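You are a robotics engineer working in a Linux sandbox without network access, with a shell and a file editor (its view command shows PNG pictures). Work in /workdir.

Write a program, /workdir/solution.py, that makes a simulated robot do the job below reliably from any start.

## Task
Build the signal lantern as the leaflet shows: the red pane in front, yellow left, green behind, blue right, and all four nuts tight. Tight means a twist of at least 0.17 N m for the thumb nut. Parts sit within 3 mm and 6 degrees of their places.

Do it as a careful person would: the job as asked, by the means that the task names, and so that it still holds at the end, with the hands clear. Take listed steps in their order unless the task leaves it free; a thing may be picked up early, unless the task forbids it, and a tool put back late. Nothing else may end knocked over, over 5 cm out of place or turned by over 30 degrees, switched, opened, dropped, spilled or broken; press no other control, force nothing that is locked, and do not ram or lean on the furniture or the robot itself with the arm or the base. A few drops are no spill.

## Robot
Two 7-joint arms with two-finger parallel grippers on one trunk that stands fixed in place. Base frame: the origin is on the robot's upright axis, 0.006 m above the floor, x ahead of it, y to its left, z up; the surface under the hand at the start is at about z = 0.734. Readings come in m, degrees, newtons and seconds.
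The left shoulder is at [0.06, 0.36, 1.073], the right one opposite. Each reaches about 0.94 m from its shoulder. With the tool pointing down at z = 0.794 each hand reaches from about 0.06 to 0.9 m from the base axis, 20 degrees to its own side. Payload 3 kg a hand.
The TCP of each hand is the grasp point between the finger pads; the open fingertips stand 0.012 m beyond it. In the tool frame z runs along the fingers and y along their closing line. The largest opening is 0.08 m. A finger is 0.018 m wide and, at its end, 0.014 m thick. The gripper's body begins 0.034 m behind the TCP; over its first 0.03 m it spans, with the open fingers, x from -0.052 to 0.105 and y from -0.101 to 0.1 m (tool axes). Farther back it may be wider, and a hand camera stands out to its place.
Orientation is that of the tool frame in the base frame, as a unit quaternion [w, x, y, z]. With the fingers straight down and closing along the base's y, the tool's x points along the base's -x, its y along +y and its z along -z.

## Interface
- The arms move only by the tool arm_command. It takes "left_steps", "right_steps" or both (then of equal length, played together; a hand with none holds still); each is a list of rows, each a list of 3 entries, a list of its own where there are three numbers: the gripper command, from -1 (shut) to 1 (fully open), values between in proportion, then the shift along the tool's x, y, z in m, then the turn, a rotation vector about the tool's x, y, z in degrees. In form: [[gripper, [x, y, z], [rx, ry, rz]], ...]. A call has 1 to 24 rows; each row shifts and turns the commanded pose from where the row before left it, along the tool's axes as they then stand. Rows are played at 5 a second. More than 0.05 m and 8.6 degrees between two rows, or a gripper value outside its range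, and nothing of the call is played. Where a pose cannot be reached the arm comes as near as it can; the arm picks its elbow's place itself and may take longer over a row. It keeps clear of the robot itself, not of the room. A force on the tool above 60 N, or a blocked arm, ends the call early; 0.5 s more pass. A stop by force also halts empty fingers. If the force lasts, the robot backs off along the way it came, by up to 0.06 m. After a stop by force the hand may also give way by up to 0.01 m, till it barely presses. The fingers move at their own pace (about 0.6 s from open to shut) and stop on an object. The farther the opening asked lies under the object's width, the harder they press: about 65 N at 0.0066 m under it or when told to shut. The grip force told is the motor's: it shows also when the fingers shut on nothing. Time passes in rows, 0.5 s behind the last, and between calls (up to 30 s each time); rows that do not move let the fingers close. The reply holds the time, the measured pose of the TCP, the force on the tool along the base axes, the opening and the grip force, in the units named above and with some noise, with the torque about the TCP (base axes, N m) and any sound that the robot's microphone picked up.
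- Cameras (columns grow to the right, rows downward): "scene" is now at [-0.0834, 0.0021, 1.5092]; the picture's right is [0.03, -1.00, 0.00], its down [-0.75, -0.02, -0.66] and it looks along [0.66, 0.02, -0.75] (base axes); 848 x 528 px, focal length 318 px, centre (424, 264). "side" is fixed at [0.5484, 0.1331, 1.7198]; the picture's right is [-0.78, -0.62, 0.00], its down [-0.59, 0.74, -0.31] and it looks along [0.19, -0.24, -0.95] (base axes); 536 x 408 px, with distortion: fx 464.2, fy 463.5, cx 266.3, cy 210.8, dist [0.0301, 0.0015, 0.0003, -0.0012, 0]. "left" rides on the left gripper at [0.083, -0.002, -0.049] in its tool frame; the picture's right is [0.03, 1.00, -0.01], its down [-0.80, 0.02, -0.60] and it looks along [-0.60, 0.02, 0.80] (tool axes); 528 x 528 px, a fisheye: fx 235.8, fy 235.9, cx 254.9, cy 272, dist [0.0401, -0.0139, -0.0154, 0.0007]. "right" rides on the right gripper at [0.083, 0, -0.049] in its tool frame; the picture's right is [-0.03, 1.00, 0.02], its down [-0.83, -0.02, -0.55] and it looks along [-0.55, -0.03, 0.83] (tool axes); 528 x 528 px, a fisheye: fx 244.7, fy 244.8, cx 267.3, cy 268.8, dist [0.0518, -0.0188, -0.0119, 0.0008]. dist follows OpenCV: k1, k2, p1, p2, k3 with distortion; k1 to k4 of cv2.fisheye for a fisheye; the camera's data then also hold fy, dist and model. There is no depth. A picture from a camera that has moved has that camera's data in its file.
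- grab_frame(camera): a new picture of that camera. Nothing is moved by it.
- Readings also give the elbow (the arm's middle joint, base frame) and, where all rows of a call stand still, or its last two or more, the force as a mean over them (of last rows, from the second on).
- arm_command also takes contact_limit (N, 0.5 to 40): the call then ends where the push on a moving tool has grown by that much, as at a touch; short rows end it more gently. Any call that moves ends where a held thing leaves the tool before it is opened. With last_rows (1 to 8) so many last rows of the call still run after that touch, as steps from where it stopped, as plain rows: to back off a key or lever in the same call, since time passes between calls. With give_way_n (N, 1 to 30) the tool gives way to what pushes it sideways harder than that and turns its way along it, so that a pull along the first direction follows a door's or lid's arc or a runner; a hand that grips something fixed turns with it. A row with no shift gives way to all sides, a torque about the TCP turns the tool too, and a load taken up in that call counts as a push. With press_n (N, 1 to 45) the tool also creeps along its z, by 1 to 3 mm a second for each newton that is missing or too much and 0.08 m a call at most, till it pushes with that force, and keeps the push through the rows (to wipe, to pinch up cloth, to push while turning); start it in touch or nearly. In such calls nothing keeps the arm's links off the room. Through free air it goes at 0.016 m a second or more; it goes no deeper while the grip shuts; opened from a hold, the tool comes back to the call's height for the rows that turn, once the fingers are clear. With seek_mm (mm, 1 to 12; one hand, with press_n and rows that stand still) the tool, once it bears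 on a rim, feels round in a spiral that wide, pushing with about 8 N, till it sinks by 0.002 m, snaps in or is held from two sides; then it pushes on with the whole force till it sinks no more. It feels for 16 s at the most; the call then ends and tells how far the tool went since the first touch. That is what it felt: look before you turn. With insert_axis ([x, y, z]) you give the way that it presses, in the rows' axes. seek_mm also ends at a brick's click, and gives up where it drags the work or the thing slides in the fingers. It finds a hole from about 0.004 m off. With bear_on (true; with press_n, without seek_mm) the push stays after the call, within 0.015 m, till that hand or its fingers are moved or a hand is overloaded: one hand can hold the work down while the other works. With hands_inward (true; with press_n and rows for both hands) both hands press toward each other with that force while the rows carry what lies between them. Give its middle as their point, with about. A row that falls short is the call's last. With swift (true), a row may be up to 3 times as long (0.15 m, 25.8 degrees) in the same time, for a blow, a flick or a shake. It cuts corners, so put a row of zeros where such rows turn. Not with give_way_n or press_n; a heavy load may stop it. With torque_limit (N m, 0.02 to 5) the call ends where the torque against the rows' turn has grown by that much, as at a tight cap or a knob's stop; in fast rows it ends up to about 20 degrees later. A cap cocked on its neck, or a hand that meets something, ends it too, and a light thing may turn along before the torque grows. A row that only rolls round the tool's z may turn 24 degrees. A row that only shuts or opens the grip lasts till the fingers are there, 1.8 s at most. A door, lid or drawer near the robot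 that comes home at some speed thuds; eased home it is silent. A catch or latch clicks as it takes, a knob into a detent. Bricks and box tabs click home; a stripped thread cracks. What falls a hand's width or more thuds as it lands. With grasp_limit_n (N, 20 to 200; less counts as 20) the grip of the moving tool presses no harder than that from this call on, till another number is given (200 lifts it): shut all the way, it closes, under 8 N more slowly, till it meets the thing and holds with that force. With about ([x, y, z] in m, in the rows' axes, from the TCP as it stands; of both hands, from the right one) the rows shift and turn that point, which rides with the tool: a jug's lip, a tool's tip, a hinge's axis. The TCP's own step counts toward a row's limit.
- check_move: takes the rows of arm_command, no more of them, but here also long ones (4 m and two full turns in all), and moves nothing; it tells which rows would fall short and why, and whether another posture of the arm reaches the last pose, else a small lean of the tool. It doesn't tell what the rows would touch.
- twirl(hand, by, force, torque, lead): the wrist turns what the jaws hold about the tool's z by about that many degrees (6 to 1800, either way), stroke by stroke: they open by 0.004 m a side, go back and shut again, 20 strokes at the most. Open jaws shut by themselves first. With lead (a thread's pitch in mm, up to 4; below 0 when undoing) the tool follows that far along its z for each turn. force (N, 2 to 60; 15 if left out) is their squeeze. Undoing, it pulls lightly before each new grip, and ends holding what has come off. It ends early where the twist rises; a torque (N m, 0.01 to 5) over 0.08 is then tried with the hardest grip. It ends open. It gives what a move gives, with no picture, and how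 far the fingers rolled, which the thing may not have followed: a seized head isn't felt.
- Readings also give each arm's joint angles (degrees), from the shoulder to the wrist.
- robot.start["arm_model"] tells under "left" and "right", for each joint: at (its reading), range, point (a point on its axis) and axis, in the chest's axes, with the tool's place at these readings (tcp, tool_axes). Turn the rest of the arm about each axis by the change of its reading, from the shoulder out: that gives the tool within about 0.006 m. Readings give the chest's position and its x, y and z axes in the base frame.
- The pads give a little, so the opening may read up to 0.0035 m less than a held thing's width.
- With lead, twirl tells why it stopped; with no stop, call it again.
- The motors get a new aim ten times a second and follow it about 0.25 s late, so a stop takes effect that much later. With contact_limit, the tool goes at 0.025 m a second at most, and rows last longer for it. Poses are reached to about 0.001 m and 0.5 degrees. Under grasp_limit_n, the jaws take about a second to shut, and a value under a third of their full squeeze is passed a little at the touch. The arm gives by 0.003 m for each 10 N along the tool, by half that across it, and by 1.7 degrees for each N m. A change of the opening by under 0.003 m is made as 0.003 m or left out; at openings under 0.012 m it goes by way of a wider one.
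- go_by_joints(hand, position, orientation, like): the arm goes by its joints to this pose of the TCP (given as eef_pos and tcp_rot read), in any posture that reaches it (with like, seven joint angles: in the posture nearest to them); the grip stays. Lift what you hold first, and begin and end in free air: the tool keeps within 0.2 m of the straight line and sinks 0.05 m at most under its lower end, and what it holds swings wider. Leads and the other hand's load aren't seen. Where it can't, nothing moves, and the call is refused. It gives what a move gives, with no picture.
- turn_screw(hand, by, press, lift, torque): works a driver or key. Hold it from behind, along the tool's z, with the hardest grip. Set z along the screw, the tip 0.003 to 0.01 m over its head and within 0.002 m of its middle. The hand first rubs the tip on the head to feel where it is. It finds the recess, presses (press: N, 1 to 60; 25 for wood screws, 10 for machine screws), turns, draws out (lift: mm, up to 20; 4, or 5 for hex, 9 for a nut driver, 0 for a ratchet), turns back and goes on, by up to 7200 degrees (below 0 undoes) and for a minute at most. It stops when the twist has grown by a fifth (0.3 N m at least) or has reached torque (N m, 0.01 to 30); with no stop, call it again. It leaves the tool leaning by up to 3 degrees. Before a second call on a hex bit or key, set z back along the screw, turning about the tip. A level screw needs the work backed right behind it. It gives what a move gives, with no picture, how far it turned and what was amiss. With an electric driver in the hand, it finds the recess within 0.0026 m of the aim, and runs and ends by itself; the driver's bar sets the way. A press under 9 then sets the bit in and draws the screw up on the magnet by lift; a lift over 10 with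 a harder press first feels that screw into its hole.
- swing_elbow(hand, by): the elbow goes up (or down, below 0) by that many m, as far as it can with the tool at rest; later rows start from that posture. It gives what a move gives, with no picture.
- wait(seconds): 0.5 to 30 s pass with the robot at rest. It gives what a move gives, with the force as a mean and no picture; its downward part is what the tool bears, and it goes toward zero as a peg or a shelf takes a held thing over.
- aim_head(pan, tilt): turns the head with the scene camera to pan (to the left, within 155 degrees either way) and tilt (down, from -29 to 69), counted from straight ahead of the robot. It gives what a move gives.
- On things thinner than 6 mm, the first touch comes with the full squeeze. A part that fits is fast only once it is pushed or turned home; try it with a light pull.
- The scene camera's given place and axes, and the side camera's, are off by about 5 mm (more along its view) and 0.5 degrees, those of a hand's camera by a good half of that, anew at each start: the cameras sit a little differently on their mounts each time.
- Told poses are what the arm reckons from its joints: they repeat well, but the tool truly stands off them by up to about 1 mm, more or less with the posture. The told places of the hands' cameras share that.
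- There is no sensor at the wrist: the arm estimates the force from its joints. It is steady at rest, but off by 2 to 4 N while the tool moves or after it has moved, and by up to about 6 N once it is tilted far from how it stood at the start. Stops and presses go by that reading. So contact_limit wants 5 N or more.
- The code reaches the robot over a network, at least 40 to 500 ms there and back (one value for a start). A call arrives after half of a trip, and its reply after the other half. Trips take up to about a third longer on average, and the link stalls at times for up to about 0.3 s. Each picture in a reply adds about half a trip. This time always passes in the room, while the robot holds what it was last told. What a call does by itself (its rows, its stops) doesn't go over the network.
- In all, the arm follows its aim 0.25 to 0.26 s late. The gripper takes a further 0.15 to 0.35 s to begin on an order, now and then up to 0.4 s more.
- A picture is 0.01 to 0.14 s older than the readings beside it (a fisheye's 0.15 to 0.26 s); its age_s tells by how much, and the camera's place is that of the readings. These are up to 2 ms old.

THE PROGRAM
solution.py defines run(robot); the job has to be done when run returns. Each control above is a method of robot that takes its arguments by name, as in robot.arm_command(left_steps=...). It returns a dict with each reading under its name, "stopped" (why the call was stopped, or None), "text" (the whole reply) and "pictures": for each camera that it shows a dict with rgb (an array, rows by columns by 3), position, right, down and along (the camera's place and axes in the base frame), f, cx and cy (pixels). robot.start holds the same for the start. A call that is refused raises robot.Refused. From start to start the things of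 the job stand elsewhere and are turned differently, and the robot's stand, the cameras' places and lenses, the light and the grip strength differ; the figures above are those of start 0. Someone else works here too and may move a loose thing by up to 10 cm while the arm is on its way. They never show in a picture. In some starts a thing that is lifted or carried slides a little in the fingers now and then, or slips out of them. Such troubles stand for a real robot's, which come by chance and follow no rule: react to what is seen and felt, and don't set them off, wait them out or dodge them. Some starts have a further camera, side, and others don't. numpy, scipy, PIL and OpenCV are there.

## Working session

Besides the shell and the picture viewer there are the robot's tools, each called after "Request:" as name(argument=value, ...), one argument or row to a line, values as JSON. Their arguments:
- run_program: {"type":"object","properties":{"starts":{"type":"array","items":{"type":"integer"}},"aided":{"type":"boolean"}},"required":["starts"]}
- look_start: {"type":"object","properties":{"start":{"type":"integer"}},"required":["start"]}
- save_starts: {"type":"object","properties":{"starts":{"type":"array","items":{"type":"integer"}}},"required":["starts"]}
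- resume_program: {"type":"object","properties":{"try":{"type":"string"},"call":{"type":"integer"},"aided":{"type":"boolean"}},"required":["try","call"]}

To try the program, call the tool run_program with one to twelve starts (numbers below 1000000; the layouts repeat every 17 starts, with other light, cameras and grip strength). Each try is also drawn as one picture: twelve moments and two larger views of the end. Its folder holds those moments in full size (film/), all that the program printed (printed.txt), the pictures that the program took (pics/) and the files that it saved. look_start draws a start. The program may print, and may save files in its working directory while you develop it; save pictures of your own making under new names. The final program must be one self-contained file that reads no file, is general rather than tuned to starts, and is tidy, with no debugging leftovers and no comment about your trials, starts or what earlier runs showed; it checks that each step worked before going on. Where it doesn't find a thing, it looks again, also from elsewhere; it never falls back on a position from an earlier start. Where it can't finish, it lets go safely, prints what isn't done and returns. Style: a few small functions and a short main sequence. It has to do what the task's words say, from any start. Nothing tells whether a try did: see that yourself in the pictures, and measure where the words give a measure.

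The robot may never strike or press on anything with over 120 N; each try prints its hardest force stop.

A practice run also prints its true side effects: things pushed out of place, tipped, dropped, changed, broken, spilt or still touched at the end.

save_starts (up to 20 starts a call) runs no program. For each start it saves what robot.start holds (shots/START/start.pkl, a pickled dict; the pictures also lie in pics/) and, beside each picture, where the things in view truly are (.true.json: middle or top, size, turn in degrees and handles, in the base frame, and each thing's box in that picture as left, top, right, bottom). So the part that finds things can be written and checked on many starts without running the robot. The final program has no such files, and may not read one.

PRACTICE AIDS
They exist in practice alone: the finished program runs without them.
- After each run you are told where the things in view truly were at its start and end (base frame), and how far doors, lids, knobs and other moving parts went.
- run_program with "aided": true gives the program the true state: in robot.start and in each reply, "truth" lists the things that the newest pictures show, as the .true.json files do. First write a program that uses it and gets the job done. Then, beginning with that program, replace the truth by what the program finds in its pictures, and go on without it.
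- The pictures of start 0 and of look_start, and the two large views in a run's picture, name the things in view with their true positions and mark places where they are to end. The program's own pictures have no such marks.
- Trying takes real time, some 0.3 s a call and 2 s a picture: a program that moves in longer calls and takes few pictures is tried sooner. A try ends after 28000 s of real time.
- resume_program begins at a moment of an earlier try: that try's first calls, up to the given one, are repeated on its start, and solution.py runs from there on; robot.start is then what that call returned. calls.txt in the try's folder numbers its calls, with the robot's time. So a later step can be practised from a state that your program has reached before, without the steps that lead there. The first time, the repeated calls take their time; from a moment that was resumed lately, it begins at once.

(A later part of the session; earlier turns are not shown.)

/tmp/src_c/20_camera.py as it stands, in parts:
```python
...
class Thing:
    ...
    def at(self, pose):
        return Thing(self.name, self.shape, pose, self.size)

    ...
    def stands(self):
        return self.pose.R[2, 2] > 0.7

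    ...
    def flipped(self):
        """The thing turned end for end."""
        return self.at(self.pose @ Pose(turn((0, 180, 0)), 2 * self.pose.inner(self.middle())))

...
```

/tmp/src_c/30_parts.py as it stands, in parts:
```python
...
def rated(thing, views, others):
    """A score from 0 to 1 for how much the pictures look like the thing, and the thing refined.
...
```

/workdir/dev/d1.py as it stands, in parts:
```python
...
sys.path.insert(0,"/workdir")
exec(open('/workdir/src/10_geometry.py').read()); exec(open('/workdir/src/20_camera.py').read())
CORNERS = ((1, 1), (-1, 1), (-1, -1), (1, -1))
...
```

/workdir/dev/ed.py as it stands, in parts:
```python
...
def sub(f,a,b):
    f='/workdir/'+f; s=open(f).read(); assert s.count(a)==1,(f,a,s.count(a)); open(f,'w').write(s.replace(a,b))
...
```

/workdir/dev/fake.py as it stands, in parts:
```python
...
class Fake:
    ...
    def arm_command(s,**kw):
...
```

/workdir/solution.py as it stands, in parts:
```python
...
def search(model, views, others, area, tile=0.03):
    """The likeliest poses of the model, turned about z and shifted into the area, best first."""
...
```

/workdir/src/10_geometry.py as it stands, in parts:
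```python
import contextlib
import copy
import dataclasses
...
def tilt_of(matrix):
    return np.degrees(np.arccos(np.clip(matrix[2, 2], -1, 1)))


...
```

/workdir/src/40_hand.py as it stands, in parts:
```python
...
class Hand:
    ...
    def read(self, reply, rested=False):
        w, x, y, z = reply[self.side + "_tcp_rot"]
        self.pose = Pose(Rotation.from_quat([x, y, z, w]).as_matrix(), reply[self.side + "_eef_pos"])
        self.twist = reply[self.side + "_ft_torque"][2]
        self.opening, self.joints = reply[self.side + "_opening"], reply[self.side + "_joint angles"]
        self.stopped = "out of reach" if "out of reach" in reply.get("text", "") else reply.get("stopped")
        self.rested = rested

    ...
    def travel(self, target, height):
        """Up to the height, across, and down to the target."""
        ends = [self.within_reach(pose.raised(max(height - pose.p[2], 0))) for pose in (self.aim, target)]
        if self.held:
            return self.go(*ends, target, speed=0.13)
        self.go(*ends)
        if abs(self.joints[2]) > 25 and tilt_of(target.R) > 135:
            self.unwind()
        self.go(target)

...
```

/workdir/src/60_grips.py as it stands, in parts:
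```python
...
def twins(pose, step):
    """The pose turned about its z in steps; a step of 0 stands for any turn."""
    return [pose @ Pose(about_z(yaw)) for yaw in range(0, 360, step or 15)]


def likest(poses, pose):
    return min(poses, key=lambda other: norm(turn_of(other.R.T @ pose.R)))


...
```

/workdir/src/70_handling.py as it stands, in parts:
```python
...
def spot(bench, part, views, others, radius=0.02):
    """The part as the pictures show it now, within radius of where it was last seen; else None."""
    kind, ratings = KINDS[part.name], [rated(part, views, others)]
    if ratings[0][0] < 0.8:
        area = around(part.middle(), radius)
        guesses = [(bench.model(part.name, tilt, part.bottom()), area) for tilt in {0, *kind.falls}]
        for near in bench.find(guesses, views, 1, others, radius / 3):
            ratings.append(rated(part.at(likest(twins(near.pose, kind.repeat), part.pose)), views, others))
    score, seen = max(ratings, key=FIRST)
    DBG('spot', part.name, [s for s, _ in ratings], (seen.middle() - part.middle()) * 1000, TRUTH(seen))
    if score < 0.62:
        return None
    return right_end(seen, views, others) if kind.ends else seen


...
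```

```bash
cd /workdir && cat > /tmp/e5.py <<'EOF'
exec(open('/workdir/dev/ed.py').read())
sub('src/70_handling.py','''            ratings.append(rated(part.at(likest(twins(near.pose, kind.repeat), part.pose)), views, others))
''','''            poses = twins(near.pose, kind.repeat) + ([] if near.stands() else twins(near.flipped().pose, kind.repeat))
            ratings.append(rated(part.at(likest(poses, part.pose)), views, others))
''')
sub('src/40_hand.py','tilt_of(target.R) > 135','tilt_of(target.R) > 150')
sub('src/10_geometry.py','import contextlib\n','''"""Builds the signal lantern: candle, four posts, four panes, roof and four thumb nuts.

The hands' cameras find each part by fitting a model of its edges. One hand carries the part while the
other watches; it is lowered by touch and checked afterwards. What has moved or fallen is searched for anew.
"""
import contextlib
''')
EOF
python3 /tmp/e5.py && ./mk.sh && dev/fk.sh "6" "12" && python3 dev/final.py
```

```text
built
6 site(0.63,-0.02) ro/l SET site(0.63,-0.02) DRAWright -11.0 0.034 [-0.16 -0.02  0.  ] site(0.63,-0.02) ca/l po/l po/l po/l po/l8 ye/r (7.2) gr/r9L3 re/r bl/r ro/l nu/l nu/l nu/r nu/l  26s cpu 0 checks
12 site(0.60,-0.07) ro/l SET site(0.60,-0.07) DRAWleft -12.0 0.030 [-0.1   0.02  0.  ] site(0.60,-0.07) (7.5) ca/r32 SET ca/r po/l po/l8 po/l24 (4.4) po/l24 ye/r gr/r re/r bl/r ro/l nu/l nu/l nu/l nu/l  39s cpu 31 checks
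1757 lines; long: []
```

Request:
run_program(
  starts=[512,513,517,518,519,521,525,527,528,531],
)

```text
start 512: the program ran to its end; ended at 1723 s after 893 calls; force stops 0; side effects: none; picture: runs/035_start512/film.png
truly, at the start (base frame, m): lantern base middle [0.508, 0.037, 0.807], turned -150.0 degrees; lantern candle middle [0.679, 0.367, 0.77], turned 84.0 degrees; corner post middle [0.792, 0.26, 0.799], turned 109.0 degrees; corner post middle [0.808, 0.212, 0.799], turned 109.0 degrees; corner post middle [0.824, 0.164, 0.799], turned 109.0 degrees; corner post middle [0.841, 0.115, 0.799], turned 16.0 degrees; blue pane middle [0.816, -0.015, 0.798], turned 91.0 degrees; red pane middle [0.762, -0.124, 0.798], turned 91.0 degrees; green pane middle [0.818, -0.123, 0.798], turned -89.0 degrees; yellow pane middle [0.761, -0.016, 0.798], turned -89.0 degrees; lantern roof middle [0.582, -0.166, 0.78], turned 131.0 degrees; thumb nut middle [0.671, 0.233, 0.752], turned -93.0 degrees; thumb nut middle [0.552, 0.274, 0.752], turned -85.0 degrees; thumb nut middle [0.576, 0.189, 0.752], turned -97.0 degrees; thumb nut middle [0.568, 0.332, 0.752], turned -65.0 degrees; pane rack middle [0.789, -0.07, 0.757], turned -89.0 degrees
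truly, at the end (base frame, m): lantern base middle [0.508, 0.039, 0.807], turned -150.0 degrees; lantern candle middle [0.508, 0.039, 0.785], turned 69.0 degrees; corner post middle [0.572, 0.023, 0.808], turned 120.0 degrees; corner post middle [0.525, 0.103, 0.808], turned 120.0 degrees; corner post middle [0.445, 0.056, 0.808], turned 123.0 degrees; corner post middle [0.492, -0.024, 0.808], turned 120.0 degrees; blue pane middle [0.468, 0.015, 0.808], turned 120.0 degrees; red pane middle [0.485, 0.079, 0.808], turned 30.0 degrees; green pane middle [0.532, -0.001, 0.808], turned -150.0 degrees; yellow pane middle [0.548, 0.062, 0.808], turned -60.0 degrees; lantern roof middle [0.509, 0.04, 0.892], turned -150.0 degrees; thumb nut middle [0.571, 0.023, 0.867], turned -69.0 degrees; thumb nut middle [0.445, 0.056, 0.867], turned -165.0 degrees; thumb nut middle [0.525, 0.103, 0.867], turned -83.0 degrees; thumb nut middle [0.491, -0.024, 0.867], turned -73.0 degrees
The lantern is built and its nuts are tight.

start 513: the program ran to its end; ended at 1827 s after 985 calls; force stops 0; side effects: none; picture: runs/035_start513/film.png
truly, at the start (base frame, m): lantern base middle [0.679, -0.026, 0.797], turned 114.0 degrees; lantern candle middle [0.523, -0.076, 0.759], turned 95.0 degrees; corner post middle [0.761, 0.244, 0.789], turned 10.0 degrees; corner post middle [0.772, 0.192, 0.789], turned 102.0 degrees; corner post middle [0.783, 0.141, 0.789], turned 102.0 degrees; corner post middle [0.793, 0.089, 0.789], turned 102.0 degrees; blue pane middle [0.78, -0.338, 0.788], turned 84.0 degrees; red pane middle [0.848, -0.232, 0.788], turned -96.0 degrees; green pane middle [0.791, -0.226, 0.788], turned 84.0 degrees; yellow pane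 middle [0.837, -0.343, 0.788], turned -96.0 degrees; lantern roof middle [0.584, -0.306, 0.769], turned -67.0 degrees; thumb nut middle [0.641, 0.123, 0.74], turned -58.0 degrees; thumb nut middle [0.696, 0.234, 0.74], turned -151.0 degrees; thumb nut middle [0.478, 0.132, 0.74], turned 47.0 degrees; thumb nut middle [0.563, 0.215, 0.74], turned 122.0 degrees; pane rack middle [0.814, -0.285, 0.745], turned -96.0 degrees
truly, at the end (base frame, m): lantern base middle [0.642, -0.01, 0.797], turned 110.0 degrees; lantern candle middle [0.642, -0.01, 0.774], turned 84.0 degrees; corner post middle [0.58, 0.02, 0.798], turned 20.0 degrees; corner post middle [0.704, -0.039, 0.798], turned 111.0 degrees; corner post middle [0.671, 0.052, 0.798], turned 111.0 degrees; corner post middle [0.613, -0.072, 0.798], turned 110.0 degrees; blue pane middle [0.625, 0.035, 0.798], turned 19.0 degrees; red pane middle [0.687, 0.007, 0.798], turned -71.0 degrees; green pane middle [0.596, -0.025, 0.798], turned 110.0 degrees; yellow pane middle [0.657, -0.055, 0.798], turned -160.0 degrees; lantern roof middle [0.643, -0.009, 0.885], turned -70.0 degrees; thumb nut middle [0.58, 0.019, 0.859], turned -167.0 degrees; thumb nut middle [0.704, -0.039, 0.859], turned 58.0 degrees; thumb nut middle [0.671, 0.052, 0.859], turned -56.0 degrees; thumb nut middle [0.613, -0.071, 0.859], turned -17.0 degrees
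Trying again: the roof is not in the right hand.
Trying again: the right hand was stopped: stopped in row 5 (right hand): the held thing left the tool; the commanded pose is now the measured one.
The lantern is built and its nuts are tight.

start 517: the program ran to its end; ended at 5236 s after 3453 calls; force stops 0; side effects: none; picture: runs/035_start517/film.png
truly, at the start (base frame, m): lantern base middle [0.484, 0.025, 0.796], turned 113.0 degrees; lantern candle middle [0.743, 0.007, 0.758], turned 100.0 degrees; corner post middle [0.79, 0.278, 0.788], turned 75.0 degrees; corner post middle [0.776, 0.226, 0.788], turned 68.0 degrees; corner post middle [0.762, 0.175, 0.788], turned 75.0 degrees; corner post middle [0.748, 0.123, 0.788], turned 165.0 degrees; blue pane middle [0.841, -0.248, 0.787], turned 83.0 degrees; red pane middle [0.783, -0.24, 0.787], turned 83.0 degrees; green pane middle [0.856, -0.136, 0.787], turned -97.0 degrees; yellow pane middle [0.798, -0.128, 0.787], turned -97.0 degrees; lantern roof middle [0.471, -0.258, 0.767], turned 145.0 degrees; thumb nut middle [0.495, 0.162, 0.738], turned -90.0 degrees; thumb nut middle [0.675, 0.272, 0.738], turned -89.0 degrees; thumb nut middle [0.508, 0.217, 0.738], turned 48.0 degrees; thumb nut middle [0.691, 0.123, 0.738], turned -67.0 degrees; pane rack middle [0.82, -0.188, 0.743], turned -97.0 degrees
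truly, at the end (base frame, m): lantern base middle [0.485, 0.026, 0.796], turned 111.0 degrees; lantern candle middle [0.485, 0.026, 0.773], turned 91.0 degrees; corner post middle [0.422, 0.054, 0.797], turned 111.0 degrees; corner post middle [0.458, -0.036, 0.797], turned 22.0 degrees; corner post middle [0.548, -0.001, 0.797], turned 110.0 degrees; corner post middle [0.513, 0.09, 0.797], turned -158.0 degrees; blue pane middle [0.468, 0.072, 0.797], turned 21.0 degrees; red pane middle [0.531, 0.044, 0.797], turned 111.0 degrees; green pane middle [0.44, 0.01, 0.797], turned -68.0 degrees; yellow pane middle [0.503, -0.018, 0.797], turned -159.0 degrees; lantern roof middle [0.486, 0.026, 0.885], turned 111.0 degrees; thumb nut middle [0.422, 0.054, 0.859], turned 34.0 degrees; thumb nut middle [0.512, 0.09, 0.859], turned -75.0 degrees; thumb nut middle [0.729, 0.198, 0.742], turned 166.0 degrees; thumb nut middle [0.548, -0.001, 0.859], turned -63.0 degrees
Trying again: the roof is not in the right hand.
Trying again: the nut is no longer where it was.
Trying again: the left hand was stopped: stopped in row 8 (left hand): the held thing left the tool; the commanded pose is now the measured one.
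Trying again: the right hand was stopped: stopped in row 3 (right hand): the held thing left the tool; the commanded pose is now the measured one.
Trying again: no grip on the nut suits its place.
Trying again: the left hand was stopped: stopped in row 17 (left hand): the held thing left the tool; the commanded pose is now the measured one.
Trying again: the left hand was stopped: stopped in row 5 (left hand): the held thing left the tool; the commanded pose is now the measured one.
Trying again: the nut is not in the right hand.
Trying again: the nut is no longer where it was.
Trying again: the right hand was stopped: stopped in row 5 (right hand): the held thing left the tool; the commanded pose is now the measured one.
Trying again: the left hand was stopped: stopped in row 9 (left hand): the held thing left the tool; the commanded pose is now the measured one.
Trying again: the nut is no longer where it was.
Not done: the nut is no longer where it was. Still to be fitted: nut. Nuts that are not tight: 1.

start 518: the program ran to its end; ended at 1620 s after 924 calls; force stops 0; side effects: none; picture: runs/035_start518/film.png
truly, at the start (base frame, m): lantern base middle [0.677, -0.011, 0.811], turned -68.0 degrees; lantern candle middle [0.41, 0.052, 0.773], turned -48.0 degrees; corner post middle [0.783, 0.296, 0.803], turned 173.0 degrees; corner post middle [0.778, 0.242, 0.803], turned 90.0 degrees; corner post middle [0.773, 0.189, 0.803], turned -98.0 degrees; corner post middle [0.768, 0.135, 0.803], turned 85.0 degrees; blue pane middle [0.763, -0.314, 0.802], turned 55.0 degrees; red pane middle [0.716, -0.28, 0.802], turned -125.0 degrees; green pane middle [0.829, -0.222, 0.802], turned 55.0 degrees; yellow pane middle [0.781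, -0.188, 0.802], turned -125.0 degrees; lantern roof middle [0.454, -0.221, 0.782], turned -139.0 degrees; thumb nut middle [0.663, 0.164, 0.753], turned 114.0 degrees; thumb nut middle [0.502, 0.085, 0.753], turned -40.0 degrees; thumb nut middle [0.466, 0.203, 0.753], turned -103.0 degrees; thumb nut middle [0.551, 0.155, 0.753], turned -103.0 degrees; post rack middle [0.775, 0.216, 0.757], turned -95.0 degrees
truly, at the end (base frame, m): lantern base middle [0.653, -0.008, 0.811], turned -68.0 degrees; lantern candle middle [0.653, -0.009, 0.788], turned -26.0 degrees; corner post middle [0.626, -0.072, 0.813], turned 112.0 degrees; corner post middle [0.59, 0.019, 0.813], turned 112.0 degrees; corner post middle [0.717, -0.035, 0.813], turned -68.0 degrees; corner post middle [0.68, 0.056, 0.813], turned 112.0 degrees; blue pane middle [0.671, -0.053, 0.812], turned 22.0 degrees; red pane middle [0.608, -0.026, 0.812], turned -68.0 degrees; green pane middle [0.698, 0.012, 0.812], turned 112.0 degrees; yellow pane middle [0.634, 0.037, 0.812], turned -157.0 degrees; lantern roof middle [0.653, -0.008, 0.901], turned -68.0 degrees; thumb nut middle [0.68, 0.056, 0.874], turned 25.0 degrees; thumb nut middle [0.626, -0.071, 0.874], turned -119.0 degrees; thumb nut middle [0.716, -0.035, 0.874], turned -178.0 degrees; thumb nut middle [0.589, 0.019, 0.874], turned -154.0 degrees
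The lantern is built and its nuts are tight.

start 519: the program ran to its end; ended at 1724 s after 883 calls; force stops 0; side effects: none; picture: runs/035_start519/film.png
truly, at the start (base frame, m): lantern base middle [0.541, 0.04, 0.81], turned -112.0 degrees; lantern candle middle [0.732, 0.075, 0.77], turned -8.0 degrees; corner post middle [0.794, 0.342, 0.802], turned -78.0 degrees; corner post middle [0.8, 0.286, 0.802], turned -172.0 degrees; corner post middle [0.805, 0.23, 0.802], turned 96.0 degrees; corner post middle [0.81, 0.174, 0.802], turned -78.0 degrees; blue pane middle [0.803, -0.12, 0.801], turned 93.0 degrees; red pane middle [0.81, -0.238, 0.801], turned 93.0 degrees; green pane middle [0.749, -0.242, 0.801], turned 93.0 degrees; yellow pane middle [0.742, -0.124, 0.801], turned 93.0 degrees; lantern roof middle [0.611, -0.204, 0.78], turned 96.0 degrees; thumb nut middle [0.618, 0.224, 0.75], turned 40.0 degrees; thumb nut middle [0.602, 0.172, 0.75], turned -87.0 degrees; thumb nut middle [0.682, 0.279, 0.75], turned -2.0 degrees; thumb nut middle [0.573, 0.371, 0.75], turned -60.0 degrees; pane rack middle [0.776, -0.181, 0.755], turned -87.0 degrees
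truly, at the end (base frame, m): lantern base middle [0.544, 0.04, 0.81], turned -113.0 degrees; lantern candle middle [0.544, 0.041, 0.786], turned -47.0 degrees; corner post middle [0.517, 0.107, 0.812], turned -113.0 degrees; corner post middle [0.611, 0.068, 0.812], turned 157.0 degrees; corner post middle [0.571, -0.026, 0.812], turned 67.0 degrees; corner post middle [0.477, 0.013, 0.812], turned -113.0 degrees; blue pane middle [0.524, -0.006, 0.811], turned 158.0 degrees; red pane middle [0.497, 0.061, 0.811], turned 67.0 degrees; green pane middle [0.59, 0.02, 0.811], turned 67.0 degrees; yellow pane middle [0.564, 0.088, 0.811], turned 157.0 degrees; lantern roof middle [0.544, 0.041, 0.904], turned 67.0 degrees; thumb nut middle [0.516, 0.107, 0.876], turned -112.0 degrees; thumb nut middle [0.61, 0.068, 0.876], turned 107.0 degrees; thumb nut middle [0.477, 0.013, 0.876], turned 167.0 degrees; thumb nut middle [0.571, -0.027, 0.876], turned 125.0 degrees
Trying again: the nut is no longer where it was.
The lantern is built and its nuts are tight.

start 521: the program ran to its end; ended at 1811 s after 957 calls; force stops 0; side effects: none; picture: runs/035_start521/film.png
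truly, at the start (base frame, m): lantern base middle [0.746, 0.03, 0.799], turned 104.0 degrees; lantern candle middle [0.537, 0.383, 0.762], turned 123.0 degrees; corner post middle [0.76, 0.388, 0.792], turned 87.0 degrees; corner post middle [0.758, 0.335, 0.792], turned 87.0 degrees; corner post middle [0.755, 0.282, 0.792], turned 83.0 degrees; corner post middle [0.753, 0.229, 0.792], turned 174.0 degrees; blue pane middle [0.741, -0.242, 0.791], turned 110.0 degrees; red pane middle [0.703, -0.137, 0.791], turned 110.0 degrees; green pane middle [0.649, -0.157, 0.791], turned 110.0 degrees; yellow pane middle [0.687, -0.262, 0.791], turned -71.0 degrees; lantern roof middle [0.487, -0.132, 0.771], turned -65.0 degrees; thumb nut middle [0.586, 0.123, 0.742], turned -56.0 degrees; thumb nut middle [0.479, 0.197, 0.742], turned -52.0 degrees; thumb nut middle [0.634, 0.274, 0.742], turned 77.0 degrees; thumb nut middle [0.596, 0.33, 0.742], turned -69.0 degrees; pane rack middle [0.695, -0.199, 0.748], turned -70.0 degrees
truly, at the end (base frame, m): lantern base middle [0.63, 0.007, 0.799], turned 102.0 degrees; lantern candle middle [0.63, 0.007, 0.777], turned 90.0 degrees; corner post middle [0.667, 0.064, 0.801], turned 12.0 degrees; corner post middle [0.573, 0.044, 0.801], turned 102.0 degrees; corner post middle [0.593, -0.05, 0.801], turned 102.0 degrees; corner post middle [0.688, -0.03, 0.801], turned -168.0 degrees; blue pane middle [0.621, 0.054, 0.8], turned 12.0 degrees; red pane middle [0.678, 0.016, 0.8], turned 102.0 degrees; green pane middle [0.584, -0.003, 0.8], turned 102.0 degrees; yellow pane middle [0.641, -0.04, 0.8], turned -168.0 degrees; lantern roof middle [0.631, 0.006, 0.888], turned -78.0 degrees; thumb nut middle [0.593,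 -0.05, 0.862], turned -45.0 degrees; thumb nut middle [0.667, 0.064, 0.862], turned -49.0 degrees; thumb nut middle [0.687, -0.03, 0.862], turned 106.0 degrees; thumb nut middle [0.573, 0.044, 0.862], turned -72.0 degrees
The lantern is built and its nuts are tight.

start 525: the program ran to its end; ended at 2268 s after 1170 calls; force stops 0; side effects: none; picture: runs/035_start525/film.png
truly, at the start (base frame, m): lantern base middle [0.552, 0.003, 0.804], turned -92.0 degrees; lantern candle middle [0.825, 0.005, 0.767], turned -2.0 degrees; corner post middle [0.716, 0.254, 0.796], turned -87.0 degrees; corner post middle [0.718, 0.202, 0.796], turned -95.0 degrees; corner post middle [0.72, 0.15, 0.796], turned 92.0 degrees; corner post middle [0.722, 0.098, 0.796], turned 92.0 degrees; blue pane middle [0.791, -0.181, 0.795], turned 124.0 degrees; red pane middle [0.744, -0.213, 0.795], turned -56.0 degrees; green pane middle [0.729, -0.09, 0.795], turned -56.0 degrees; yellow pane middle [0.682, -0.122, 0.795], turned 124.0 degrees; lantern roof middle [0.479, -0.191, 0.776], turned 124.0 degrees; thumb nut middle [0.658, 0.151, 0.748], turned -79.0 degrees; thumb nut middle [0.636, 0.232, 0.748], turned -60.0 degrees; thumb nut middle [0.546, 0.181, 0.748], turned -78.0 degrees; thumb nut middle [0.546, 0.137, 0.748], turned 45.0 degrees; post rack middle [0.719, 0.176, 0.752], turned -88.0 degrees
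truly, at the end (base frame, m): lantern base middle [0.551, 0.003, 0.804], turned -94.0 degrees; lantern candle middle [0.551, 0.003, 0.782], turned -81.0 degrees; corner post middle [0.507, 0.053, 0.805], turned -94.0 degrees; corner post middle [0.601, 0.046, 0.805], turned -94.0 degrees; corner post middle [0.595, -0.048, 0.805], turned 86.0 degrees; corner post middle [0.501, -0.042, 0.805], turned 86.0 degrees; blue pane middle [0.547, -0.045, 0.804], turned -3.0 degrees; red pane middle [0.505, 0.005, 0.804], turned -94.0 degrees; green pane middle [0.599, -0.001, 0.804], turned -94.0 degrees; yellow pane middle [0.554, 0.05, 0.804], turned -4.0 degrees; lantern roof middle [0.552, 0.001, 0.89], turned 86.0 degrees; thumb nut middle [0.602, 0.047, 0.865], turned -147.0 degrees; thumb nut middle [0.507, 0.053, 0.865], turned -35.0 degrees; thumb nut middle [0.501, -0.041, 0.865], turned -99.0 degrees; thumb nut middle [0.595, -0.048, 0.865], turned 79.0 degrees
Trying again: the nut does not go into its place.
The lantern is built and its nuts are tight.

start 527: the program ran to its end; ended at 1740 s after 949 calls; force stops 0; side effects: none; picture: runs/035_start527/film.png
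truly, at the start (base frame, m): lantern base middle [0.715, -0.035, 0.796], turned 87.0 degrees; lantern candle middle [0.651, 0.078, 0.76], turned 143.0 degrees; corner post middle [0.747, 0.229, 0.789], turned 95.0 degrees; corner post middle [0.752, 0.178, 0.789], turned 95.0 degrees; corner post middle [0.756, 0.127, 0.789], turned 95.0 degrees; corner post middle [0.761, 0.076, 0.789], turned -80.0 degrees; blue pane middle [0.833, -0.189, 0.788], turned 76.0 degrees; red pane middle [0.753, -0.28, 0.788], turned -104.0 degrees; green pane middle [0.779, -0.175, 0.788], turned 76.0 degrees; yellow pane middle [0.807, -0.294, 0.788], turned -104.0 degrees; lantern roof middle [0.457, -0.063, 0.769], turned -107.0 degrees; thumb nut middle [0.567, 0.112, 0.741], turned -94.0 degrees; thumb nut middle [0.633, 0.151, 0.741], turned -92.0 degrees; thumb nut middle [0.445, 0.053, 0.741], turned -103.0 degrees; thumb nut middle [0.689, 0.191, 0.741], turned -71.0 degrees; post rack middle [0.754, 0.153, 0.745], turned -85.0 degrees
truly, at the end (base frame, m): lantern base middle [0.629, -0.041, 0.796], turned 85.0 degrees; lantern candle middle [0.629, -0.041, 0.775], turned 167.0 degrees; corner post middle [0.679, 0.001, 0.798], turned 86.0 degrees; corner post middle [0.587, 0.008, 0.798], turned 85.0 degrees; corner post middle [0.671, -0.092, 0.798], turned 85.0 degrees; corner post middle [0.579, -0.084, 0.798], turned -95.0 degrees; blue pane middle [0.634, 0.004, 0.797], turned -5.0 degrees; red pane middle [0.676, -0.045, 0.797], turned -95.0 degrees; green pane middle [0.583, -0.039, 0.797], turned 85.0 degrees; yellow pane middle [0.625, -0.088, 0.797], turned 175.0 degrees; lantern roof middle [0.63, -0.041, 0.882], turned -95.0 degrees; thumb nut middle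 [0.587, 0.009, 0.857], turned 139.0 degrees; thumb nut middle [0.671, -0.092, 0.857], turned 125.0 degrees; thumb nut middle [0.579, -0.084, 0.857], turned 124.0 degrees; thumb nut middle [0.679, 0.001, 0.857], turned 70.0 degrees
The lantern is built and its nuts are tight.

start 528: the program ran to its end; ended at 1672 s after 862 calls; force stops 0; side effects: none; picture: runs/035_start528/film.png
truly, at the start (base frame, m): lantern base middle [0.65, -0.043, 0.807], turned -120.0 degrees; lantern candle middle [0.777, 0.102, 0.77], turned -138.0 degrees; corner post middle [0.693, 0.243, 0.799], turned 85.0 degrees; corner post middle [0.689, 0.192, 0.799], turned 85.0 degrees; corner post middle [0.685, 0.14, 0.799], turned -100.0 degrees; corner post middle [0.681, 0.089, 0.799], turned 175.0 degrees; blue pane middle [0.741, -0.27, 0.798], turned 84.0 degrees; red pane middle [0.797, -0.276, 0.798], turned -96.0 degrees; green pane middle [0.785, -0.384, 0.798], turned -96.0 degrees; yellow pane middle [0.729, -0.378, 0.798], turned 84.0 degrees; lantern roof middle [0.598, -0.279, 0.78], turned 64.0 degrees; thumb nut middle [0.528, 0.101, 0.752], turned -64.0 degrees; thumb nut middle [0.52, 0.189, 0.752], turned -130.0 degrees; thumb nut middle [0.504, 0.048, 0.752], turned -70.0 degrees; thumb nut middle [0.606, 0.281, 0.752], turned -63.0 degrees; post rack middle [0.687, 0.166, 0.756], turned -95.0 degrees
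truly, at the end (base frame, m): lantern base middle [0.601, -0.057, 0.807], turned 161.0 degrees; lantern candle middle [0.601, -0.057, 0.785], turned -171.0 degrees; corner post middle [0.63, -0.117, 0.809], turned -18.0 degrees; corner post middle [0.571, 0.002, 0.809], turned -19.0 degrees; corner post middle [0.66, -0.027, 0.809], turned 161.0 degrees; corner post middle [0.541, -0.086, 0.809], turned 72.0 degrees; blue pane middle [0.556, -0.042, 0.808], turned 71.0 degrees; red pane middle [0.616, -0.012, 0.808], turned 162.0 degrees; green pane middle [0.586, -0.102, 0.808], turned 161.0 degrees; yellow pane middle [0.645, -0.072, 0.808], turned 71.0 degrees; lantern roof middle [0.601, -0.058, 0.893], turned -18.0 degrees; thumb nut middle [0.66, -0.027, 0.868], turned -21.0 degrees; thumb nut middle [0.541, -0.086, 0.868], turned -65.0 degrees; thumb nut middle [0.571, 0.002, 0.868], turned 73.0 degrees; thumb nut middle [0.63, -0.116, 0.868], turned 37.0 degrees
The lantern is built and its nuts are tight.

start 531: the program ran to its end; ended at 1844 s after 1042 calls; force stops 0; side effects: none; picture: runs/035_start531/film.png
truly, at the start (base frame, m): lantern base middle [0.719, 0.0, 0.811], turned 94.0 degrees; lantern candle middle [0.591, 0.09, 0.773], turned 145.0 degrees; corner post middle [0.723, 0.277, 0.803], turned 104.0 degrees; corner post middle [0.735, 0.226, 0.803], turned 104.0 degrees; corner post middle [0.748, 0.175, 0.803], turned -76.0 degrees; corner post middle [0.76, 0.124, 0.803], turned 104.0 degrees; blue pane middle [0.695, -0.182, 0.802], turned 117.0 degrees; red pane middle [0.694, -0.306, 0.802], turned -63.0 degrees; green pane middle [0.745, -0.28, 0.802], turned 117.0 degrees; yellow pane middle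 [0.644, -0.208, 0.802], turned -63.0 degrees; lantern roof middle [0.434, -0.113, 0.783], turned -88.0 degrees; thumb nut middle [0.591, 0.157, 0.754], turned -82.0 degrees; thumb nut middle [0.629, 0.229, 0.754], turned -61.0 degrees; thumb nut middle [0.489, 0.151, 0.754], turned -86.0 degrees; thumb nut middle [0.522, 0.217, 0.754], turned -87.0 degrees; pane rack middle [0.695, -0.244, 0.76], turned -63.0 degrees
truly, at the end (base frame, m): lantern base middle [0.62, -0.03, 0.811], turned 87.0 degrees; lantern candle middle [0.62, -0.03, 0.789], turned 127.0 degrees; corner post middle [0.67, 0.015, 0.812], turned 88.0 degrees; corner post middle [0.575, 0.02, 0.812], turned 87.0 degrees; corner post middle [0.665, -0.08, 0.812], turned -90.0 degrees; corner post middle [0.57, -0.075, 0.812], turned 88.0 degrees; blue pane middle [0.622, 0.017, 0.812], turned -3.0 degrees; red pane middle [0.668, -0.032, 0.812], turned -94.0 degrees; green pane middle [0.573, -0.027, 0.812], turned 87.0 degrees; yellow pane middle [0.618, -0.078, 0.812], turned 177.0 degrees; lantern roof middle [0.619, -0.03, 0.898], turned -93.0 degrees; thumb nut middle [0.57, -0.076, 0.873], turned -164.0 degrees; thumb nut middle [0.575, 0.02, 0.873], turned -108.0 degrees; thumb nut middle [0.67, 0.015, 0.873], turned -137.0 degrees; thumb nut middle [0.666, -0.08, 0.873], turned -140.0 degrees
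The lantern is built and its nuts are tight.
```

```bash
cd /workdir && cp solution.py /tmp/solution_035.py && rm -rf /tmp/src_d && cp -r src /tmp/src_d && python3 - <<'EOF'
import cv2,glob,numpy as np,re,json
fs=sorted(glob.glob('/workdir/runs/035_start528/pics/*.png'),key=lambda f:int(re.search(r'/(\d+)_\w+\.png',f).group(1)))
print([f.split('/')[-1][:-4] for f in fs[-62:]])
EOF
```

```text
['409_right', '410_left', '414_right', '431_right', '432_left', '435_right', '436_left', '447_right', '448_left', '453_right', '466_right', '467_left', '470_right', '471_left', '488_right', '489_left', '496_right', '514_right', '516_left', '520_right', '521_left', '532_right', '533_left', '539_left', '541_right', '600_left', '601_right', '607_left', '621_left', '623_right', '626_left', '627_right', '634_left', '635_right', '642_left', '643_right', '650_right', '652_left', '713_right', '714_left', '720_left', '732_left', '734_right', '737_left', '738_right', '750_left', '751_right', '757_right', '759_left', '814_right', '815_left', '822_left', '832_left', '835_right', '838_left', '839_right', '854_left', '855_right', '859_left', '860_right', '915_left', '916_right']
```

View /workdir/runs/035_start528/film.png

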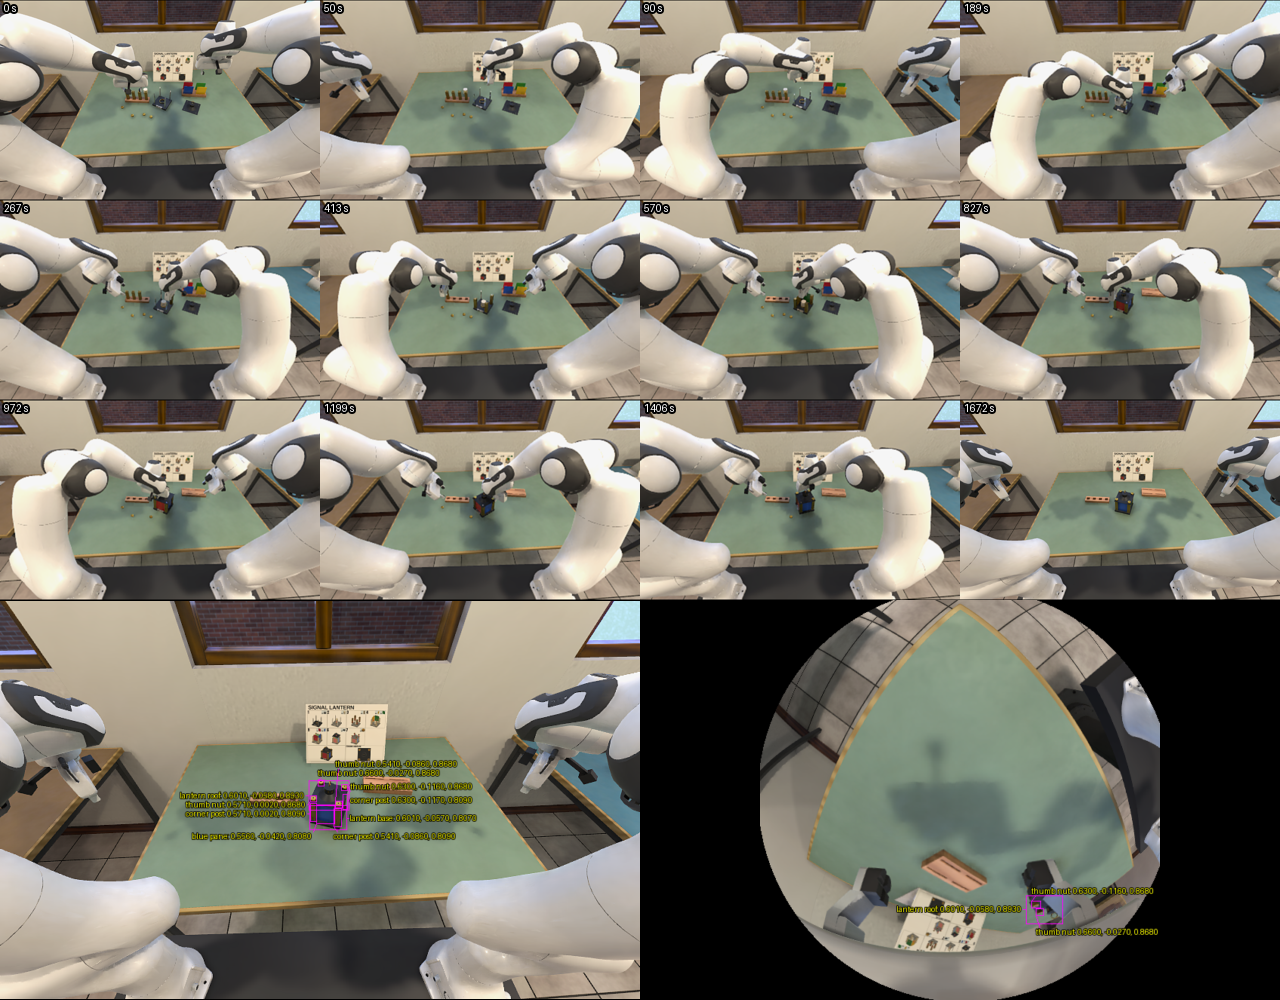

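```bash
cd /workdir && grep -h twists runs/032_*/log.txt runs/023_*/log.txt | awk '{printf "%s ", $3}'; echo; grep -B9 -m1 'twists' runs/032_start350/log.txt | cut -c1-260; awk '$4=="grab_frame" && $1>480 {printf "%s ", $1}' runs/035_start528/calls.txt; echo; awk '$1>=545 && $1<=570 {printf "%s:%s ", $1,$2}' runs/035_start528/calls.txt
```

```text
0.13 0.1 0.21 0.32 0.01 -0.02 -0.01 -0.04 0.0 -0.01 0.0 -0.02 0.01 -0.02 -0.01 -0.02 0.52 0.22 0.43 0.06 -0.02 0.01 -0.01 -0.02 0.0 0.36 -0.04 -0.01 -0.02 -0.01 -0.01 0.01 -0.01 -0.03 -0.01 -0.01 -0.01 -0.02 0.28 0.14 0.33 0.3 0.26 0.34 -0.01 -0.02 -0.01 -0.01 0.01 0.14 0.4 0.33 -0.07 0.01 0.0 -0.02 0.01 0.02 0.0 0.0 -0.01 0.0 -0.01 -0.18 0.0 -0.03 0.01 -0.02 -0.01 -0.01 0.32 -0.05 0.01 -0.01 -0.01 -0.01 -0.01 0.04 0.5 0.23 0.22 0.38 0.13 0.46 0.05 0.21 0.09 0.44 -0.05 -0.05 0.01 -0.03 -0.03 0.01 0.2 0.28 0.35 0.2 0.21 0.26 0.29 0.14 0.13 0.29 0.43 0.24 0.58 0.32 0.2 0.32 0.11 0.36 0.24 0.27 0.06 0.22 0.18 0.31 0.28 0.15 0.06 0.33 0.53 0.19 0.35 0.27 0.37 0.38 0.1 0.21 0.24 0.18 0.12 0.09 0.17 -0.03 0.36 0.15 0.37 0.05 0.0 0.0 -0.01 0.0 -0.01 -0.06 -0.01 -0.01 -0.03 0.0 -0.01 0.33 -0.03 0.26 0.44 0.32 -0.01 -0.01 -0.14 -0.02 -0.01 0.16 0.01 -0.01 -0.01 -0.01 -0.01 -0.01 0.34 0.01 -0.02 0.0 -0.02 -0.01 -0.02 0.2 0.21 0.5 0.31 
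[507]    . arm_command left {'torque_limit': 0.3} p [592.6  82.5 881.7] F [-1.5  1.9  2.4] T [0.07 0.1  0.16] w 0.0214 34.4 j3 33.6 
[508]    . arm_command left {'grasp_limit_n': 40} p [593.7  82.4 882. ] F [ 3.3 -0.8  0.9] T [ 0.2   0.28 -0.07] w 0.0214 38.4 j3 14.8 
[509]    . arm_command left {'torque_limit': 0.3} p [592.7  82.6 881.6] F [-1.5  1.4  1.9] T [ 0.12 -0.04 -0.08] w 0.0214 38.7 j3 33.6 
[510]    . arm_command left {'grasp_limit_n': 40} p [593.8  82.2 882.1] F [ 1.3 -0.6  1.9] T [ 0.19 -0.03  0.09] w 0.0214 38.4 j3 14.8 
[511]    . arm_command left {'torque_limit': 0.3} p [592.4  82.5 881.7] F [-3.2  2.1  4.2] T [-0.11  0.01  0.27] w 0.0214 38.9 j3 33.4 
[512]    . arm_command left {'grasp_limit_n': 40} p [593.7  82.2 881.5] F [ 3.1 -0.4  1.4] T [ 0.3   0.1  -0.01] w 0.0214 38.6 j3 14.7 
[513]    . arm_command left {'torque_limit': 0.3} p [593.5  82.  881.4] F [0.2 0.  3.4] T [-0.1   0.18  0.13] w 0.0214 38.4 j3 18.7 stopped in row 5 (left hand): the torque grew by the amount asked; the commanded pose is now the measured one
[514]    . arm_command left {'grasp_limit_n': 40} p [593.   83.1 881.7] F [2.  1.2 1.7] T [-0.19  0.1   0.01] w 0.0221 37.8 j3 14.5 
[515]    . arm_command left {'grasp_limit_n': 200} p [593.   83.1 881.7] F [0.8 2.  2.7] T [-0.29  0.33 -0.05] w 0.0221 56.6 j3 14.5 
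[517] twists 0.33 0.01
483 484 490 492 548 549 555 568 570 573 574 581 582 589 590 596 598 657 658 664 675 677 680 681 693 694 700 702 755 756 763 773 775 778 779 794 795 799 800 853 854 
545:993.7 546:995.2 547:996.3 548:996.5 549:996.7 550:1014.8 551:1015.9 552:1018.1 553:1019.7 554:1020.9 555:1021.0 556:1022.9 557:1024.0 558:1025.3 559:1026.5 560:1027.8 561:1029.1 562:1031.0 563:1032.8 564:1034.0 565:1035.9 566:1042.4 567:1043.6 568:1043.8 569:1045.0 570:1045.2 
```

```bash
cd /workdir && awk '$1>=524 && $1<=546 {printf "%s:%s ", $1,$2}' runs/035_start528/calls.txt; cat > solution.py <<'EOF'
import numpy as np
Z=[0,0,0]
def run(robot):
    s=min(('left','right'),key=lambda s:robot.start[s+'_eef_pos'][2]); print(s,robot.start[s+'_eef_pos'],robot.start[s+'_opening'])
    def go(rows,**kw): return robot.arm_command(**{s+'_steps':rows},**kw)
    o=.031/.04-1
    def nip(press,deg=9):
        r0=go([[-1,Z,Z]]*2,grasp_limit_n=200)
        r=go([[-1,[0,0,press/2],Z]]*2+[[-1,Z,[0,0,deg/3]]]*3)
        r2=go([[o,Z,Z]]*2)
        print('press',press,'deg',deg,'F',r[s+'_ft_force'],'dz %.1f %.1f'%tuple((x[s+'_eef_pos'][2]-r0[s+'_eef_pos'][2])*1000 for x in (r,r2)),'T',r0[s+'_ft_torque'][2],r[s+'_ft_torque'][2],r2[s+'_ft_torque'][2],'twist %.2f'%(r[s+'_ft_torque'][2]-r2[s+'_ft_torque'][2]),'F2',r2[s+'_ft_force'][2])
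        go([[o,[0,0,-press],[0,0,-deg/2]],[o,Z,[0,0,-deg/2]]])
    for p in (0,0,0,0,.002,.002,.003,.003): nip(p)
    for k in range(4): nip(0,-6)
EOF
```

```text
524:946.1 525:949.9 526:953.7 527:957.4 528:960.9 529:964.8 530:967.8 531:971.7 532:974.0 533:977.5 534:979.0 535:980.3 536:981.5 537:983.0 538:984.2 539:985.4 540:986.9 541:988.1 542:989.4 543:990.6 544:992.5 545:993.7 546:995.2 
```

Request:
resume_program(
  try="035_start528",
  call=542,
)

```text
start 528: the program ran to its end; ended at 1057 s after 48 calls; force stops 0; side effects: the hand isn't clear of lantern post2; picture: runs/036_start528/film.png
truly, at the start (base frame, m): lantern base middle [0.65, -0.043, 0.807], turned -120.0 degrees; lantern candle middle [0.777, 0.102, 0.77], turned -138.0 degrees; corner post middle [0.693, 0.243, 0.799], turned 85.0 degrees; corner post middle [0.689, 0.192, 0.799], turned 85.0 degrees; corner post middle [0.685, 0.14, 0.799], turned -100.0 degrees; corner post middle [0.681, 0.089, 0.799], turned 175.0 degrees; blue pane middle [0.741, -0.27, 0.798], turned 84.0 degrees; red pane middle [0.797, -0.276, 0.798], turned -96.0 degrees; green pane middle [0.785, -0.384, 0.798], turned -96.0 degrees; yellow pane middle [0.729, -0.378, 0.798], turned 84.0 degrees; lantern roof middle [0.598, -0.279, 0.78], turned 64.0 degrees; thumb nut middle [0.528, 0.101, 0.752], turned -64.0 degrees; thumb nut middle [0.52, 0.189, 0.752], turned -130.0 degrees; thumb nut middle [0.504, 0.048, 0.752], turned -70.0 degrees; thumb nut middle [0.606, 0.281, 0.752], turned -63.0 degrees; post rack middle [0.687, 0.166, 0.756], turned -95.0 degrees
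truly, at the end (base frame, m): lantern base middle [0.563, -0.056, 0.807], turned -178.0 degrees; lantern candle middle [0.563, -0.056, 0.785], turned -151.0 degrees; corner post middle [0.611, -0.102, 0.809], turned 2.0 degrees; corner post middle [0.515, -0.011, 0.809], turned 2.0 degrees; corner post middle [0.609, -0.008, 0.809], turned -178.0 degrees; corner post middle [0.517, -0.104, 0.809], turned 92.0 degrees; blue pane middle [0.516, -0.058, 0.808], turned 92.0 degrees; red pane middle [0.562, -0.009, 0.808], turned -178.0 degrees; green pane middle [0.565, -0.103, 0.808], turned -179.0 degrees; yellow pane middle [0.61, -0.054, 0.808], turned 91.0 degrees; lantern roof middle [0.564, -0.057, 0.893], turned 2.0 degrees; thumb nut middle [0.608, -0.008, 0.868], turned -4.0 degrees; thumb nut middle [0.52, 0.189, 0.752], turned -130.0 degrees; thumb nut middle [0.504, 0.048, 0.752], turned -70.0 degrees; thumb nut middle [0.606, 0.281, 0.752], turned -63.0 degrees; post rack middle [0.687, 0.167, 0.756], turned -95.0 degrees
left [0.5918, 0.0135, 0.8756] 0.03
press 0 deg 9 F [2.1, 0.5, -1.2] dz 0.0 0.0 T 0.01 0.37 0.18 twist 0.19 F2 -1.0
press 0 deg 9 F [1.3, -1.9, 0.5] dz 0.0 0.1 T -0.11 0.4 0.06 twist 0.34 F2 0.5
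press 0 deg 9 F [0.8, -2.2, -0.9] dz 0.0 0.3 T 0.25 0.35 0.04 twist 0.31 F2 0.7
press 0 deg 9 F [1.0, -3.1, 0.6] dz 0.0 0.1 T 0.09 0.33 0.09 twist 0.24 F2 0.7
press 0.002 deg 9 F [1.9, -0.6, 3.8] dz 0.1 -2.0 T -0.05 0.33 0.03 twist 0.30 F2 0.6
press 0.002 deg 9 F [1.4, -0.7, -0.4] dz -1.6 -1.6 T 0.05 -0.04 -0.02 twist -0.02 F2 -0.4
press 0.003 deg 9 F [0.7, 0.0, 3.4] dz -2.5 -2.5 T 0.01 0.12 0.1 twist 0.02 F2 0.2
press 0.003 deg 9 F [0.9, -3.0, 1.6] dz -2.3 -2.3 T 0.12 0.11 0.09 twist 0.02 F2 0.8
press 0 deg -6 F [-3.5, -0.5, -0.5] dz -0.1 0.0 T -0.08 -0.14 -0.1 twist -0.04 F2 0.8
press 0 deg -6 F [-2.1, -0.5, -0.5] dz -0.4 -0.2 T 0.09 -0.1 0.04 twist -0.14 F2 -1.1
press 0 deg -6 F [0.5, -1.6, -0.2] dz -0.2 -0.1 T 0.02 0.11 0.12 twist -0.01 F2 -0.1
press 0 deg -6 F [0.6, -0.7, 0.3] dz -0.2 0.0 T -0.03 0.08 -0.01 twist 0.09 F2 1.0
```

```bash
cd /workdir && cat > solution.py <<'EOF'
import numpy as np
Z=[0,0,0]
def run(robot):
    s='left'
    def go(rows,**kw):
        r=robot.arm_command(**{s+'_steps':rows},**kw)
        x=[l for l in r['text'].split('\n') if not l.startswith(('t:','left_','right_','chest','head pan','left joints','right joints'))]
        if x: print('   ',x)
        return r
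    o=.031/.04-1
    def truth():
        T=robot.grab_frame(camera='right')['truth']
        return [(t['name'][-4:],t['centre'],t['yaw']) for t in T if 'base' in t['name'] or 'nut' in t['name'] and t['centre'][2]>.8]
    def nip(press,deg=9):
        r0=go([[-1,Z,Z]]*2,grasp_limit_n=200)
        r=go([[-1,[0,0,press/2],Z]]*2+[[-1,Z,[0,0,deg/3]]]*3)
        r2=go([[o,Z,Z]]*2)
        print(press,deg,r[s+'_eef_pos'],[x[s+'_opening'] for x in (r0,r,r2)],r[s+'_grip_force'],'twist %.2f'%(r[s+'_ft_torque'][2]-r2[s+'_ft_torque'][2]),truth())
        go([[o,[0,0,-press],[0,0,-deg/2]],[o,Z,[0,0,-deg/2]]])
    print(truth())
    for p in (0,0,0,0,.002,.002,.003,.003,0,0): nip(p)
    for k in range(3): nip(0,-6)
EOF
```

```text
(no output)
```

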